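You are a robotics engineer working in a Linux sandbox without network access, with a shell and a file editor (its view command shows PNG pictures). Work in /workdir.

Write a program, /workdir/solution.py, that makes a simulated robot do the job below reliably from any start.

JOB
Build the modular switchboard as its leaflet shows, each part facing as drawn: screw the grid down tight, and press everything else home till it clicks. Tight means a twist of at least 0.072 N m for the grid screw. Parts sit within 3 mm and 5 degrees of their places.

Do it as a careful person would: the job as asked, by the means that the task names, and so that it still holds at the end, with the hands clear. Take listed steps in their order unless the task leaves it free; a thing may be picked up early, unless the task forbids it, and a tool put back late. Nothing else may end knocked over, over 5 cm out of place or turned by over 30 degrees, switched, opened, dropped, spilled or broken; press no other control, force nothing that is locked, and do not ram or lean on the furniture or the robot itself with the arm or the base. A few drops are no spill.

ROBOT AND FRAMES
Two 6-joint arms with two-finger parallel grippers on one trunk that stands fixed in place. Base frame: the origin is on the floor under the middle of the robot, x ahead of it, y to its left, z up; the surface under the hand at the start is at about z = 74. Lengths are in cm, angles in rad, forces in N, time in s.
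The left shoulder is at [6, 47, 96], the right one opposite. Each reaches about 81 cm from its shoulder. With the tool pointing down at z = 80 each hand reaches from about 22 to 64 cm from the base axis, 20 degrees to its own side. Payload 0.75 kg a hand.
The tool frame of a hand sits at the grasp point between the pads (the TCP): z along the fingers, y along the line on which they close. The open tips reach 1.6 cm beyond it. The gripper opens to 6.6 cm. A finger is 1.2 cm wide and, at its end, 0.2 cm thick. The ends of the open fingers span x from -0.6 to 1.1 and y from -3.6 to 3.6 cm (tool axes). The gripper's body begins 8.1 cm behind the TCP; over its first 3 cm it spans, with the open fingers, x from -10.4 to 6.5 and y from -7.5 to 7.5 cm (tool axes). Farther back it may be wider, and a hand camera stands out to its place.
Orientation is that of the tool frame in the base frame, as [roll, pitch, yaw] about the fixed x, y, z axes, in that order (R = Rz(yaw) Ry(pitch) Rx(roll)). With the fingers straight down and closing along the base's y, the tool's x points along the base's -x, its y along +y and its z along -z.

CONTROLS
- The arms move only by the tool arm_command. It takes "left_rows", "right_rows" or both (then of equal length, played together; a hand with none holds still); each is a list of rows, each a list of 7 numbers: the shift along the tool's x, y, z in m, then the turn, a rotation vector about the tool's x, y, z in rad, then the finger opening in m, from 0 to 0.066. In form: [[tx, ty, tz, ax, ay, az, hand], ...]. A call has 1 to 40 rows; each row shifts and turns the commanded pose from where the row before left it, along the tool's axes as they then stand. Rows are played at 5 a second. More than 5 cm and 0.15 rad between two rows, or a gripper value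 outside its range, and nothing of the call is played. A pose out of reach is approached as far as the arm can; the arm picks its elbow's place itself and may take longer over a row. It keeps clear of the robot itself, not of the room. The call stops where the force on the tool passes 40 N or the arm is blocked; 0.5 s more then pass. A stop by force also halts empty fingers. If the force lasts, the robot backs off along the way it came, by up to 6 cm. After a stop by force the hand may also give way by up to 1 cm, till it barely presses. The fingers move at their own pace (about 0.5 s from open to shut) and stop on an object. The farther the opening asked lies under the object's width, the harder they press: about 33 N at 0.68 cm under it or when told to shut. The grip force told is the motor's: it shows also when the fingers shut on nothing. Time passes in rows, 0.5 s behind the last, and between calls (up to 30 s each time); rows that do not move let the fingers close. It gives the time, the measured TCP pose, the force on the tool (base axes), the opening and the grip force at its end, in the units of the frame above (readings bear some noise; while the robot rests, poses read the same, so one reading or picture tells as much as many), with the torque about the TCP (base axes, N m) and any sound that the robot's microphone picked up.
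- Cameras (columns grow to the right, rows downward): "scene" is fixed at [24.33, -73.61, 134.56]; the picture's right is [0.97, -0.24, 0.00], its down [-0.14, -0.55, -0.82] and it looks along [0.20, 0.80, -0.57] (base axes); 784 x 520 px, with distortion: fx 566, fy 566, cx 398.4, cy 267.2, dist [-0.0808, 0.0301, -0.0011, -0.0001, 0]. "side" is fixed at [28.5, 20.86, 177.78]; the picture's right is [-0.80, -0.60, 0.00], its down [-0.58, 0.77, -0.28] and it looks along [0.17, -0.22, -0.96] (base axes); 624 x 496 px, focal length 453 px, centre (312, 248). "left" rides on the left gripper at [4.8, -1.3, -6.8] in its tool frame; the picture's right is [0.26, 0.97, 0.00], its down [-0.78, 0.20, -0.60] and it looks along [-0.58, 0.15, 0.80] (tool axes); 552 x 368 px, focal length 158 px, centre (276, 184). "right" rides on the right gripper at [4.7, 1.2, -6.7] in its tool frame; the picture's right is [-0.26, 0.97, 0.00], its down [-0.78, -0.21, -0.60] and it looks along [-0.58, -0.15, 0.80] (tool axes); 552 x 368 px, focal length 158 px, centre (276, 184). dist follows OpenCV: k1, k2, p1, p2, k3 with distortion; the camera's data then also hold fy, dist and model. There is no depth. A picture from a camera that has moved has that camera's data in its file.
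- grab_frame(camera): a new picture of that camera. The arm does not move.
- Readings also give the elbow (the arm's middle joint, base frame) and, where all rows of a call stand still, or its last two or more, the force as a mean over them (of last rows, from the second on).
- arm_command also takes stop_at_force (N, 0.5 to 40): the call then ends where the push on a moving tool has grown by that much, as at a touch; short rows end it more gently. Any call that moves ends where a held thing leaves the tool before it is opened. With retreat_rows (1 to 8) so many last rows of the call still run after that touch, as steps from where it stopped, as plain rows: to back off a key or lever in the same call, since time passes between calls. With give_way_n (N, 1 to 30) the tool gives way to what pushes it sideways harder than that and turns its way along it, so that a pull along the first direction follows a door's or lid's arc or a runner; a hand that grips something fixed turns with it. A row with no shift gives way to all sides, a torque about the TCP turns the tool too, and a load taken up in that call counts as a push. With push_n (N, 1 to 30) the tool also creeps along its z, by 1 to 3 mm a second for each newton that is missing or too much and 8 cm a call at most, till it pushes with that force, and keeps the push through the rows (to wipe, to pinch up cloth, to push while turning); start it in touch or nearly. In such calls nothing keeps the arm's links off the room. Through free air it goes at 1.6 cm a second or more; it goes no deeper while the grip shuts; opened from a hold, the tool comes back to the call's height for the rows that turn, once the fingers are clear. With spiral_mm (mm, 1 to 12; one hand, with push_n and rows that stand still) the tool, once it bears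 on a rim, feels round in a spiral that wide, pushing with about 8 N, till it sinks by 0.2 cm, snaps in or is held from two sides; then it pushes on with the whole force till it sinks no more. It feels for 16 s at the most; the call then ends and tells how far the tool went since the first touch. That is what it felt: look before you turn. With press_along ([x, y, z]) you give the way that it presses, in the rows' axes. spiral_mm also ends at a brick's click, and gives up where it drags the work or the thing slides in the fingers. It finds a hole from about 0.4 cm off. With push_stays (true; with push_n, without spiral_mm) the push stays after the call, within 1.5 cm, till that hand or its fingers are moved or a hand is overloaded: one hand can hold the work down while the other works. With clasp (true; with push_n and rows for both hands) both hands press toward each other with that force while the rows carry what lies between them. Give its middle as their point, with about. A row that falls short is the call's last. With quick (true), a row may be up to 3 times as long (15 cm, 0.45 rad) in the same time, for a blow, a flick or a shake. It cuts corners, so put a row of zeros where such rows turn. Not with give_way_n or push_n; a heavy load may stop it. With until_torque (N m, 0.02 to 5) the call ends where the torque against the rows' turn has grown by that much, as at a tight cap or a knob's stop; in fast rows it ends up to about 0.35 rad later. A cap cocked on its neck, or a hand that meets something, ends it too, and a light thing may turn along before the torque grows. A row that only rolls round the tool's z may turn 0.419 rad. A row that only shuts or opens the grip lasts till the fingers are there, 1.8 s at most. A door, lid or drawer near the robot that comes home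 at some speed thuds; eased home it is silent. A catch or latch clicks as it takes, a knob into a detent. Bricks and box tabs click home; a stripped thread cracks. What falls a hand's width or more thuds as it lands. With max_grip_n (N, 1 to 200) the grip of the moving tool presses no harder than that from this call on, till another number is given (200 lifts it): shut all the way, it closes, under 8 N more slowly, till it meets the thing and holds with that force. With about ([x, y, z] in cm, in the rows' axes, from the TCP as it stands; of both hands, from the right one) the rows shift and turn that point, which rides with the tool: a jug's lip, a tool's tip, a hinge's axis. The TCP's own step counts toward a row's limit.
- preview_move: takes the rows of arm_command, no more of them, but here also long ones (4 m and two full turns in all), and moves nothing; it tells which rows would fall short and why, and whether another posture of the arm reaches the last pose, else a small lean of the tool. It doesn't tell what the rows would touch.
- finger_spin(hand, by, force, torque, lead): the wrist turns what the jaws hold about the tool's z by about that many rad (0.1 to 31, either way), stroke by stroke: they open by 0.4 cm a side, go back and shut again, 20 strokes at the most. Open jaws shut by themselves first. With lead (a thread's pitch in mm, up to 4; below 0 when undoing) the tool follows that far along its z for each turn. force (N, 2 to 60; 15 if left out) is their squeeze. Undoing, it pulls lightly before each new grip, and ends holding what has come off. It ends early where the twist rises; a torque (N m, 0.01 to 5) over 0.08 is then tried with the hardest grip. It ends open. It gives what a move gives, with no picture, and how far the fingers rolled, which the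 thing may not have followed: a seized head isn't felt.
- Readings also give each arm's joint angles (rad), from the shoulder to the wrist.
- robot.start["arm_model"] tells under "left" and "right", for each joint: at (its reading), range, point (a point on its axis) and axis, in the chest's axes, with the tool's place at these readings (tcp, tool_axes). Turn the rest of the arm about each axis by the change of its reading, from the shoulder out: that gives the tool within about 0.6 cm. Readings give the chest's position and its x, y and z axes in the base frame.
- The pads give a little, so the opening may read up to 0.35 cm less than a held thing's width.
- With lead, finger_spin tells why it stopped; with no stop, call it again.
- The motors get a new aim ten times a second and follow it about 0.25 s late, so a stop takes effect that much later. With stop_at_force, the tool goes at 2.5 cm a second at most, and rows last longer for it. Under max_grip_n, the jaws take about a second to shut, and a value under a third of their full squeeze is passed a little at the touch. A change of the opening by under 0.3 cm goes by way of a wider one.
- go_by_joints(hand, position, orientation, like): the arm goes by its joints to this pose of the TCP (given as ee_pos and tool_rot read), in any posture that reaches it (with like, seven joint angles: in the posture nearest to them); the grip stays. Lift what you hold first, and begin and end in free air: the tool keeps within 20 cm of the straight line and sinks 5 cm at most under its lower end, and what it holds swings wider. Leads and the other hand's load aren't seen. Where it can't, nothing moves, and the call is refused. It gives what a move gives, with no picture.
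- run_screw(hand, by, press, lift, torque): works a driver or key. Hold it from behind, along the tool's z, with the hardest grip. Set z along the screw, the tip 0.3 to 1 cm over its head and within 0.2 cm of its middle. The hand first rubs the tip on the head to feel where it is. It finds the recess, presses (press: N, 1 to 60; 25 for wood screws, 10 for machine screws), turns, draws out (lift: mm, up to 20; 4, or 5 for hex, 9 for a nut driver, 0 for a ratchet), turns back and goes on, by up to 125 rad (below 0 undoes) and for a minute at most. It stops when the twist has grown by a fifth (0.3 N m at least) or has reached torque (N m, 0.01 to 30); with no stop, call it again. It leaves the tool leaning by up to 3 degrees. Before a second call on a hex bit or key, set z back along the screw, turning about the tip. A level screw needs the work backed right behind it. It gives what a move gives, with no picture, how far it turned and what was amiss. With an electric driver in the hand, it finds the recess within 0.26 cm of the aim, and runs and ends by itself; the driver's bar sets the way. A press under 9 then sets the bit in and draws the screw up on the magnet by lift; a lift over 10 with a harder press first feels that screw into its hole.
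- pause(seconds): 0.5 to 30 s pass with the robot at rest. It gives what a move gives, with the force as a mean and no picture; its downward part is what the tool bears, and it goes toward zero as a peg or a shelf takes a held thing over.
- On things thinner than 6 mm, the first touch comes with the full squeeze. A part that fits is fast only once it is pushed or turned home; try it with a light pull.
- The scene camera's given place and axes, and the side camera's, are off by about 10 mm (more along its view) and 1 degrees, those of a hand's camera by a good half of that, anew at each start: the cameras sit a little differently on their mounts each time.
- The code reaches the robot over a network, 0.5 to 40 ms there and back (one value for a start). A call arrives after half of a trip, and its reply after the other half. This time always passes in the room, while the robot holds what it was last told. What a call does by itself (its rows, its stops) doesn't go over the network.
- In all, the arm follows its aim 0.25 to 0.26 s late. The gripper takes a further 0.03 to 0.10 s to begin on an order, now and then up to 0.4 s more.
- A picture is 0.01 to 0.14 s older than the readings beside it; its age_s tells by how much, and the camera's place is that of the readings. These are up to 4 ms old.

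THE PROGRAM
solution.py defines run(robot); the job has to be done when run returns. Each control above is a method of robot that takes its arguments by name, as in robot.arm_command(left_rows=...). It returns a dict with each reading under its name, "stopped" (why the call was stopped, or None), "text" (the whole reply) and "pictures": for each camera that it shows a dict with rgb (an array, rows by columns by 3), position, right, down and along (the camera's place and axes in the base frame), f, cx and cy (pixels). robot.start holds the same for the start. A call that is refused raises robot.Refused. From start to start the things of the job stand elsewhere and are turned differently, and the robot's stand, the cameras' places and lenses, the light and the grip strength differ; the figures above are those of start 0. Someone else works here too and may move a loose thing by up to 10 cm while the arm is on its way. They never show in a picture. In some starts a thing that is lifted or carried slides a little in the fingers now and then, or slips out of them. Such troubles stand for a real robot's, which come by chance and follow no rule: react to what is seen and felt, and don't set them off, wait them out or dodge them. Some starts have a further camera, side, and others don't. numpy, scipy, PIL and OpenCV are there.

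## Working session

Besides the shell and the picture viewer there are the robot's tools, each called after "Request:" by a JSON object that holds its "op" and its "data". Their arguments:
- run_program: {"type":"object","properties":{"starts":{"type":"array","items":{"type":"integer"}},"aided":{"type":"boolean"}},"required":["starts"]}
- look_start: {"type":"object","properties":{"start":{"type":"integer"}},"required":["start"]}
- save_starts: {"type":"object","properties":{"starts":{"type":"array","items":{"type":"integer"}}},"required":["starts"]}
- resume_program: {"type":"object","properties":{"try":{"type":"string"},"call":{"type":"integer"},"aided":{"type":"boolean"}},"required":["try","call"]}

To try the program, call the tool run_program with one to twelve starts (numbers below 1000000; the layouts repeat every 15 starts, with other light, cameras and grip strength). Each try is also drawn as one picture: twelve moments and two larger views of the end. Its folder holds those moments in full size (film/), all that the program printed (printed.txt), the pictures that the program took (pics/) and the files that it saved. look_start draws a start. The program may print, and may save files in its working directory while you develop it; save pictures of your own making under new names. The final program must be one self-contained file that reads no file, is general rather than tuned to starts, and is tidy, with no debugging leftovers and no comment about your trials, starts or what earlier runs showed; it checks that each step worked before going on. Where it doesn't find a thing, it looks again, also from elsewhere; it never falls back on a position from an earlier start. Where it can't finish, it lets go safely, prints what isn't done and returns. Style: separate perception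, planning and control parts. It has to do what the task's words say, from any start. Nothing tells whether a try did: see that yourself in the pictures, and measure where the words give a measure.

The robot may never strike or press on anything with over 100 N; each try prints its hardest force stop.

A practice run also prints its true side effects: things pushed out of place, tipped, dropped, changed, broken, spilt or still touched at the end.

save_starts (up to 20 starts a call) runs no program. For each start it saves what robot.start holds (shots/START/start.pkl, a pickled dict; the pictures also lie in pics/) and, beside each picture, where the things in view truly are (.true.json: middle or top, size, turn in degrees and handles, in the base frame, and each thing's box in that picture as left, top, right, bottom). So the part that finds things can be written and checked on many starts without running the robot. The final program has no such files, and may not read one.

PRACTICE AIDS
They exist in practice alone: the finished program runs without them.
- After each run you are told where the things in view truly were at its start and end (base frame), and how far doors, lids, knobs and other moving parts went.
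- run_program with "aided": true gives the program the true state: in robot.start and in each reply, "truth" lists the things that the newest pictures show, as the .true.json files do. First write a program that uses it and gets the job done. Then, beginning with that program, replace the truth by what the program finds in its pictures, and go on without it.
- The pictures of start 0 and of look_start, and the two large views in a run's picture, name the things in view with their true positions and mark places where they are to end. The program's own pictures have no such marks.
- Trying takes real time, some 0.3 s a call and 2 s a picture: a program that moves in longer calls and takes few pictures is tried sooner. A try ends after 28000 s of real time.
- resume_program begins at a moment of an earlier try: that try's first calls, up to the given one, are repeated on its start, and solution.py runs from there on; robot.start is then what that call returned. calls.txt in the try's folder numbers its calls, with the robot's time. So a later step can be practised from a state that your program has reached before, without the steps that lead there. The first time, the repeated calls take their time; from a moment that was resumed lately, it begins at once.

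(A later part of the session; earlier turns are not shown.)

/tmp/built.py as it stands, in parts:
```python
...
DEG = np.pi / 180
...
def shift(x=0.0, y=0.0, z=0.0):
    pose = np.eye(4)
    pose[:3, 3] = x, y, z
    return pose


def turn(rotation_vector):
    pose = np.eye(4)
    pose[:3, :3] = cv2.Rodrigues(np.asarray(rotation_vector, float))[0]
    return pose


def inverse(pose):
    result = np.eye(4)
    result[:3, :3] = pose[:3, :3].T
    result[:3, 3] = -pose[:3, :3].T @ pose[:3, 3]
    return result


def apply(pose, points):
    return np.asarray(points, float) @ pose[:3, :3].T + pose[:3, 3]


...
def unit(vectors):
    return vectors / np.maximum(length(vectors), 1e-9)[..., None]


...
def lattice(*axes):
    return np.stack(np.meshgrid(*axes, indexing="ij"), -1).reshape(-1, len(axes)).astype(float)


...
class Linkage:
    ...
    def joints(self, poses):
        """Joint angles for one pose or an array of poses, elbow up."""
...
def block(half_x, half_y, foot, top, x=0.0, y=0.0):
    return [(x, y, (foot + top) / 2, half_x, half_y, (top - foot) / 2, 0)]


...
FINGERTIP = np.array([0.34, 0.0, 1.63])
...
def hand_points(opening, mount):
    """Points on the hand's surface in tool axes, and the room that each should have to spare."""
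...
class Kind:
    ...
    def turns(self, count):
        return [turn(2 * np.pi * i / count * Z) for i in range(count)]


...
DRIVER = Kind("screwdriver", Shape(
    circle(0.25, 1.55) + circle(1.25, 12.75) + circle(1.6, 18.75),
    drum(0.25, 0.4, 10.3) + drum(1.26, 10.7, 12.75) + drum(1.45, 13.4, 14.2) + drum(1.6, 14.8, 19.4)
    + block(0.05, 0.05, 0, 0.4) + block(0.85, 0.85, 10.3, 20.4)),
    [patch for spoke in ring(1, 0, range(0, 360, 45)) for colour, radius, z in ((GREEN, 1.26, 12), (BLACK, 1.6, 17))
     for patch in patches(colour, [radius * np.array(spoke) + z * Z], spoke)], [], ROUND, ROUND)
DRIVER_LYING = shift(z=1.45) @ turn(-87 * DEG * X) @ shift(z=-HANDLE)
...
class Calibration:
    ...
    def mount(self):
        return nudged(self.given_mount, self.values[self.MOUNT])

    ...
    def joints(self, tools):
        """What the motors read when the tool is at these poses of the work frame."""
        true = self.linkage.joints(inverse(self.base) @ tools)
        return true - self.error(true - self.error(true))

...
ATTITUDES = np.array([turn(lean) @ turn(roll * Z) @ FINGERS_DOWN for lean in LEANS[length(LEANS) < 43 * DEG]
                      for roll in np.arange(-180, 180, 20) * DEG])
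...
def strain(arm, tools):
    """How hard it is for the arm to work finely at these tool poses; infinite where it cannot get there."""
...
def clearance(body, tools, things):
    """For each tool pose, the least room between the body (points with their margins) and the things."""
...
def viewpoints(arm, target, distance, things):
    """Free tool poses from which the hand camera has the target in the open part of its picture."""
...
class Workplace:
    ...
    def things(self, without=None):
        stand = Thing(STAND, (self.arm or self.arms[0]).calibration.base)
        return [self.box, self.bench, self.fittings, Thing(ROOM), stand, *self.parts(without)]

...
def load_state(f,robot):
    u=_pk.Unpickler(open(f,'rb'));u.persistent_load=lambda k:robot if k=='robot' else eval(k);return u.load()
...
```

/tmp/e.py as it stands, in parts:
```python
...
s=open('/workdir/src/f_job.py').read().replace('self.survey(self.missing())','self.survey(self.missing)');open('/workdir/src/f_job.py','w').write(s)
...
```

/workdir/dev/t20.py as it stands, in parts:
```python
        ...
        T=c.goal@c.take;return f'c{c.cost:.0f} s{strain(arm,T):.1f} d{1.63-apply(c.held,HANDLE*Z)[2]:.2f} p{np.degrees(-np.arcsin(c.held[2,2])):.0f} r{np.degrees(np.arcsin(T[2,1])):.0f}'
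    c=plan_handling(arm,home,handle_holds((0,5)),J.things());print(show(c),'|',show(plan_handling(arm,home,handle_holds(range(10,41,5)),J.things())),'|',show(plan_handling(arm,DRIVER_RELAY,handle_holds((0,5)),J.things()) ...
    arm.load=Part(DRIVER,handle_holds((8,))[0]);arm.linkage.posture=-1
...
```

View /workdir/v/a.png

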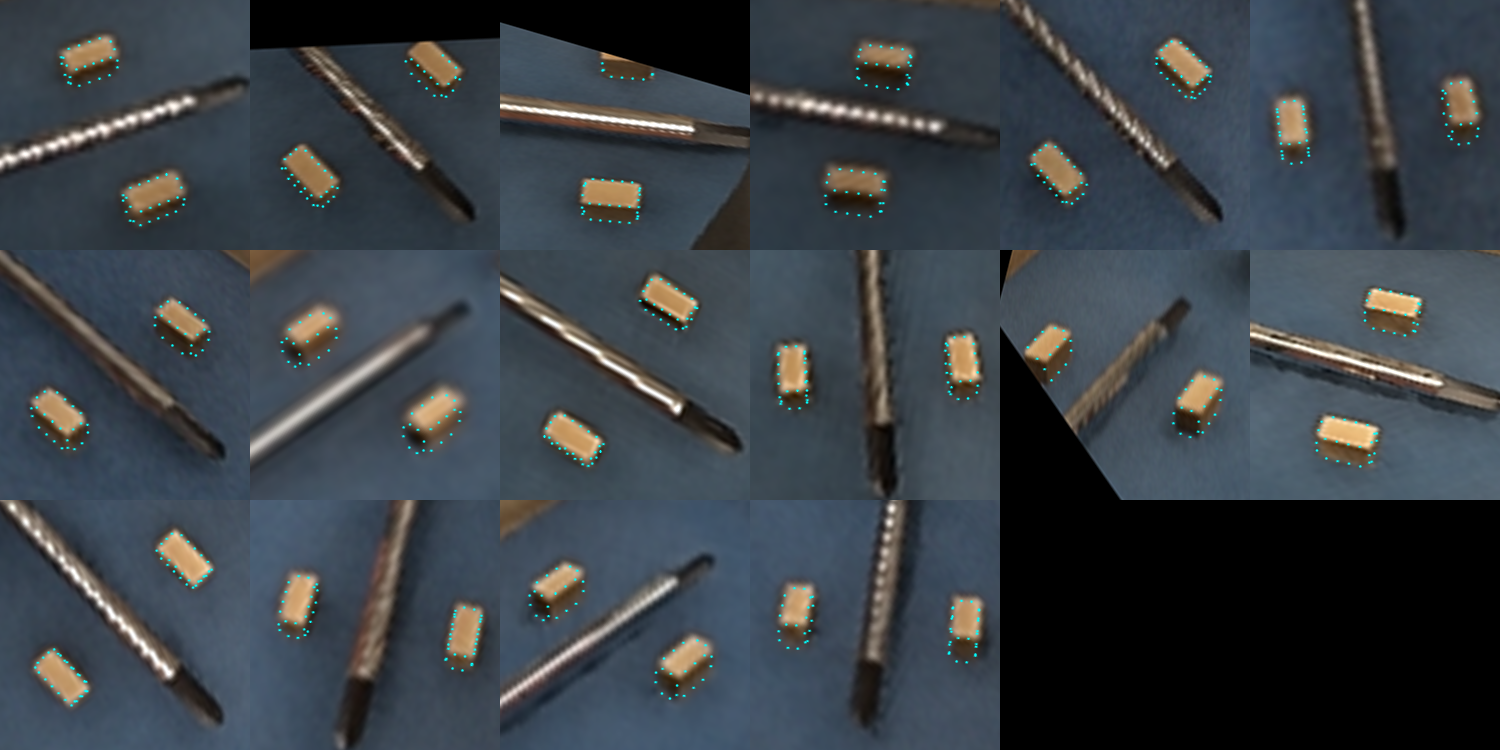

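```bash
cd /workdir && cat > /tmp/a.py <<'E'
from dev.ed import sub
sub('b','block(0.3, 0.55, 0, 1.4, x, y) for x in (13.5, 17.1) for y in (-6.6, 7.7)','block(0.3, 0.6, 0, 0.8, x, y) for x in (13.4, 17.2) for y in (-6.5, 7.5)')
sub('d','''def viewpoints(arm, target, distance, things):
...
    tools = tools[strain(arm, tools) < 2]''','''def viewpoints(arm, target, distance, things, glance=0.0):
    """Free tool poses from which the hand camera has the target in the open part of its picture, a glance aside."""
    eye = arm.calibration.mount[:3, 3]
    tools, outward = ATTITUDES.copy(), unit(eye * [1, 1, 0])
    tools[:, :3, 3] = target - tools[:, :3, :3] @ (eye + distance * apply(turn(glance * outward), unit(Z - 0.2 * outward)))
    tools = tools[strain(arm, tools) < 2]''')
sub('d','''    tools = np.concatenate([viewpoints(arm, point, distance, things) for distance in (13, 15, 17, 20, 23, 27)])
''','''    tools = np.empty((0, 4, 4))
    for distance, glance in lattice([13, 15, 17, 20, 23, 27], [0, -0.45, 0.45, -0.8, 0.8]):
        if len(tools) < 1000:
            tools = np.concatenate([tools, viewpoints(arm, point, distance, things, glance)])
''')
E
python3 - < /tmp/a.py; sed -i 's/range(10,41,5)/range(10,56,5)/' dev/t20.py; time python3 -m dev.t20
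```

```text
(40.2, -3) none | c10 s0.5 d0.85 p30 r-12 | c3 s0.0 d1.25 p-0 r-0
    -9 q2 [0.94 1.52 1.42] q4 [-1.08 -0.46 -0.19] [(17, -62, 21), (23, -137, 17)] [[0.4, 1.6, -2.9], [-1.4, 0.6, 2.2]]
    9 q2 [1.79 2.18 2.08] q4 [-1.19 -0.77 -0.41] [(17, -34, 45), (23, -119, 19)] [[0.8, 1.1, 1.7], [-1.2, 0.5, 1.6]]
(40.2, 2) c10 s1.2 d0.70 p5 r-15 | c8 s0.4 d0.85 p20 r-9 | c3 s0.0 d1.25 p-0 r-0
    -9 q2 [1.25 1.74 1.64] q4 [-1.11 -0.56 -0.27] [(17, -34, 45), (19, -110, 28)] [[0.8, 1.0, 1.3], [-0.2, 0.4, 0.4]]
    9 q2 [1.94 2.33 2.21] q4 [-1.23 -0.84 -0.43] [(19, -40, 37), (23, -119, 19)] [[0.7, 1.1, 2.1], [-1.1, 0.6, 1.5]]
(40.2, 7) c7 s0.8 d1.05 p5 r-6 | c7 s0.3 d1.05 p10 r-6 | c3 s0.0 d1.25 p-0 r-0
    -9 q2 [1.49 1.92 1.83] q4 [-1.14 -0.65 -0.34] [(17, -34, 45), (19, -110, 28)] [[0.8, 1.0, 1.5], [-0.2, 0.5, 0.6]]
    9 q2 [2.07 2.45 2.33] q4 [-1.26 -0.89 -0.44] [(16, -49, 43), (26, -129, 17)] [[0.6, 0.9, 2.2], [-0.7, 0.6, 1.7]]
(40.2, 12) c6 s0.1 d1.05 p5 r-6 | c6 s0.0 d1.05 p10 r-6 | c3 s0.0 d1.25 p-0 r-0
    -9 q2 [1.68 2.09 1.99] q4 [-1.17 -0.73 -0.39] [(17, -34, 45), (19, -110, 28)] [[0.8, 1.0, 1.6], [-0.3, 0.6, 0.7]]
    9 q2 [2.19 2.57 2.44] q4 [-1.29 -0.94 -0.44] [(23, -58, 37), (26, -130, 19)] [[0.1, 0.7, 2.9], [-1.0, 0.3, 2.0]]
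(40.2, 17) c6 s0.0 d1.05 p5 r-6 | c6 s0.0 d1.05 p10 r-6 | c3 s0.0 d1.25 p-0 r-0
    -9 q2 [1.85 2.24 2.14] q4 [-1.21 -0.8  -0.42] [(17, -34, 45), (23, -119, 19)] [[0.7, 1.1, 1.8], [-1.1, 0.6, 1.6]]
    9 q2 [2.28 2.66 2.52] q4 [-1.32 -0.97 -0.43] [(26, -66, 40), (26, -129, 26)] [[0.4, 0.8, 2.7], [0.9, 0.6, 1.1]]
(45.2, 2) none | c12 s1.8 d0.70 p30 r-12 | c3 s0.0 d1.25 p-0 r-0
    -9 q2 [1.05 1.6  1.5 ] q4 [-1.09 -0.5  -0.22] [(17, -34, 45), (19, -114, 26)] [[0.8, 1.2, 1.4], [1.0, 0.3, -0.7]]
    9 q2 [1.79 2.19 2.08] q4 [-1.19 -0.78 -0.41] [(16, -49, 43), (26, -129, 17)] [[0.6, 1.0, 2.1], [-0.7, 0.5, 1.6]]
(45.2, 17) c7 s0.5 d1.05 p5 r-6 | c7 s0.3 d1.05 p10 r-6 | c3 s0.0 d1.25 p-0 r-0
    -9 q2 [1.7  2.11 2.  ] q4 [-1.18 -0.74 -0.39] [(19, -124, 39), (20, -41, 35)] [[0.7, 1.1, 1.0], [0.6, 0.8, 2.0]]
    9 q2 [2.13 2.51 2.38] q4 [-1.28 -0.91 -0.45] [(26, -124, 25), (26, -78, 29)] [[0.5, 0.4, 0.9], [-0.2, 0.4, -2.9]]
(50.2, 2) none | none | c3 s0.0 d1.25 p-0 r-0
    -9 q2 [0.77 1.43 1.32] q4 [-1.07 -0.42 -0.15] [(17, -30, 47), (19, -114, 26)] [[0.7, 0.9, 1.4], [0.8, 0.4, -0.6]]
    9 q2 [1.62 2.03 1.93] q4 [-1.16 -0.7  -0.37] [(20, -58, 37), (26, -129, 17)] [[0.3, 0.7, 2.6], [-0.7, 0.5, 1.4]]
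real	1m16.474s
user	1m13.809s
sys	0m2.852s
```

```bash
cd /workdir && cat > /tmp/a.py <<'E'
from dev.S import *
import dev.S as S
S._SAY[0]=''
J=load_state('runs/044_start0/state3.pkl',None);arm=J.arms[0]
home=shift(15.25,5.8)@DRIVER_LYING;spun=home@np.array(DRIVER.turns(120));th=J.things()
for H in (15.5,17.3,18.5):
  for p in (0,10,20,30,40,50,60):
    h=shift(*FINGERTIP-.55*Z)@turn(-(90+p)*DEG*Y)@shift(z=-H);T=spun@inverse(h);s=strain(arm,T);ok=np.flatnonzero((s<8)&(T[:,2,2]<-.3))
    if not len(ok): print(p,'unreach');continue
    i=ok[abs(T[ok,2,1]).argmin()];b=hand_points(4.1,arm.calibration.mount)
    print(H,p,'roll',np.degrees(np.arcsin(T[i,2,1])).round(),s[i].round(1),arm.calibration.joints(T[i]),np.array([clearance(b,T[i],[t]) for t in th[:4]]),clearance(b,T[i],th[4:]).round(2))
E
python3 - < /tmp/a.py
```

```text
0 unreach
15.5 10 roll -45.0 1.4 [ 0.66  1.16  0.78 -0.62  0.59  2.58] [-0.78 -0.55 -0.05  2.97] -0.54
15.5 20 roll -36.0 1.7 [ 0.58  1.16  0.74 -0.08  0.59  2.09] [-0.57 -0.4  -0.05  2.73] -0.46
15.5 30 roll -33.0 1.2 [0.52 1.15 0.78 0.35 0.55 1.7 ] [-0.83 -0.36 -0.13  2.67] -0.36
15.5 40 roll -33.0 1.1 [0.46 1.16 0.81 0.79 0.55 1.26] [-0.66 -0.37 -0.27  2.44] -0.52
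15.5 50 roll -42.0 1.0 [0.42 1.17 0.91 1.38 0.55 0.57] [-0.92 -1.06 -0.91  1.68] -0.98
60 unreach
0 unreach
17.3 10 roll -36.0 3.3 [ 0.61  1.18  0.68 -0.33  0.75  2.31] [-0.4  -0.25 -0.21  2.78] -0.42
17.3 20 roll -30.0 2.8 [0.54 1.16 0.68 0.04 0.73 2.  ] [-0.56 -0.14 -0.2   2.66] 0.36
17.3 30 roll -27.0 2.2 [0.48 1.16 0.71 0.38 0.71 1.7 ] [-0.17 -0.1  -0.26  2.35] 0.83
17.3 40 roll -27.0 1.8 [0.42 1.17 0.76 0.74 0.69 1.36] [-0.09 -0.12 -0.26  1.71] -0.7
17.3 50 roll -33.0 1.5 [0.38 1.18 0.85 1.16 0.67 0.88] [ 0.17 -0.82 -0.27  1.56] -1.02
60 unreach
18.5 0 roll -45.0 1.8 [ 0.67  1.17  0.76 -0.75  0.76  2.68] [-1.11 -0.38  0.09  3.06] -0.29
18.5 10 roll -33.0 3.1 [ 0.59  1.17  0.67 -0.26  0.79  2.24] [-0.48 -0.11  0.14  2.74] -0.0
18.5 20 roll -27.0 3.3 [0.52 1.17 0.66 0.09 0.79 1.96] [-0.07  0.    0.12  2.63] 0.97
18.5 30 roll -24.0 2.8 [0.45 1.17 0.68 0.4  0.78 1.7 ] [0.15 0.06 0.06 2.11] 1.21
18.5 40 roll -24.0 2.2 [0.4  1.17 0.74 0.72 0.76 1.4 ] [0.28 0.04 0.02 1.32] -0.7
18.5 50 roll -30.0 1.3 [0.36 1.17 0.84 1.12 0.72 0.94] [ 0.63 -0.69 -0.85  1.32] -0.84
60 unreach
```

```bash
cd /workdir && python3 -m dev.calls 044_start0 390-401 | cut -c1-330; sed -n '/SEAT 3/,/SEAT 5/p' runs/044_start0/say.txt | grep -E "stroke|SEAT" | awk '{print $1,$3,$4,$5}' | tr '\n' ' ' | cut -c1-1200
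```

```text
390 17 [ 25.06 -32.82 -23.94] {} [34.65, -47.2, 105.9] [ 0.01 -0.23  1.83 -0.02  1.56  0.03] [-0.5, 0.3, -2.6] 2.98 []
391 1 [0 0 0] {'hand': 'right', 'position': [34.73938321311624, -47.17866535742365, 107.21565969894864], 'orientation': [-3.1186862796962687, 0.03082812414996039, 3.116023995836072], 'like': [0.010826190696927633, -0.2566540917759508, 0.0, 1.8050520138871222, -0.024013464879855246, 1.5632224554882097, 0.03656995100325605]} [34.6
392 37 [ 17.14 -35.04  36.91] {} [50.02, -5.69, 82.62] [0.87 1.04 0.75 0.03 0.8  2.59] [-1.3, 1.5, 1.8] 1.41 []
393 1 [0 0 0] {'hand': 'left', 'position': [50.41719170841133, -6.249815287391735, 83.9583821899645], 'orientation': [-2.83577052585406, -0.5096728184445809, -1.4784334504276588], 'like': [0.8700677767867631, 1.0325909512575953, 0.0, 0.7279332666160345, 0.026425363118731476, 0.7941401963373313, 2.600651007624065]} [50.23, -5.9, 
395 1 [0 0 0] {'hand': 'left', 'position': [50.256046333327205, -6.360133925729411, 85.30113729343773], 'orientation': [-2.8175793823992015, -0.5235156874096822, -1.4851564069594083], 'like': [0.8752868896881922, 0.9975054477609742, 0.0, 0.7592578920307776, 0.014916074288720209, 0.7773301843035272, 2.6118865304676837]} [49.94, -
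397 1 [0 0 0] {'hand': 'left', 'position': [49.963796821346016, -6.061492592123168, 81.72022166230062], 'orientation': [-2.8412854136944903, -0.49548262943606547, -1.4724679762374506], 'like': [0.8757474340184264, 1.0486476954509352, 0.0, 0.7670150465456868, 0.015388242823285842, 0.7532388537113127, 2.613243407441538]} [49.95, -
398 1 [0 0 0] {'hand': 'left', 'position': [50.26786013556514, -6.321683792509029, 82.3877268186358], 'orientation': [-2.833263518752962, -0.5108805911170824, -1.4778725109533897], 'like': [0.8734811108578715, 1.0486476954509352, 0.0, 0.7504218917382842, 0.02198824282328584, 0.7532388537113127, 2.6068434074415383]} [50.06, -5.98
399 1 [0 0 0] {'hand': 'left', 'position': [49.99706690456373, -6.0339040527575225, 81.72022166230062], 'orientation': [-2.8412854136944903, -0.49548262943606525, -1.4718406850242367], 'like': [0.8751201428052124, 1.0486476954509352, 0.0, 0.7670150465456868, 0.015388242823285842, 0.7532388537113127, 2.613243407441538]} [50.08, -
400 1 [0 0 0] {'hand': 'left', 'position': [49.972334226145115, -5.860286281574613, 81.6260464338419], 'orientation': [-2.8497346485124684, -0.4898610869645912, -1.4691045817835346], 'like': [0.8724251882412062, 1.0486476954509352, 0.0, 0.7670150465456868, 0.02198824282328584, 0.762155846344007, 2.6068434074415383]} [50.07, -6.0
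401 1 [0 0 0] {'hand': 'left', 'position': [49.90599083716345, -5.914435593015654, 81.62439629794899], 'orientation': [-2.84374678575265, -0.48625150551862295, -1.476081567290546], 'like': [0.8749943719996707, 1.0486476954509352, 0.0, 0.7670150465456868, 0.015388242823285842, 0.762155846344007, 2.6068434074415383]} [50.06, -6.0,
[362] 3 grid screw [403] [0.15 -0.16 0.4 [416] [0. -0.2 0.28] [437] [0.03 -0.18 0.32] [457] [0.15 -0.14 0.38] [477] [0.08 -0.13 0.37] [496] [0.07 -0.15 0.32] [517] [0.09 -0.18 0.33] [536] [0.11 -0.22 0.37] [557] [0.07 -0.12 0.35] [576] [0.07 -0.19 0.36] [594] [0.04 -0.18 0.28] [608] [0.12 -0.14 0.41] [629] [0.11 -0.17 0.4 [649] [-0.03 -0.06 0.37] [666] [-0. -0.24 0.44] [672] 4 grid screw [730] [0.02 -0.01 0.02] [747] [-0. 0. -0.01] [763] [-0.03 0.01 0.04] [779] [-0.04 0.04 0.01] [784] 5 amber indicator 
```

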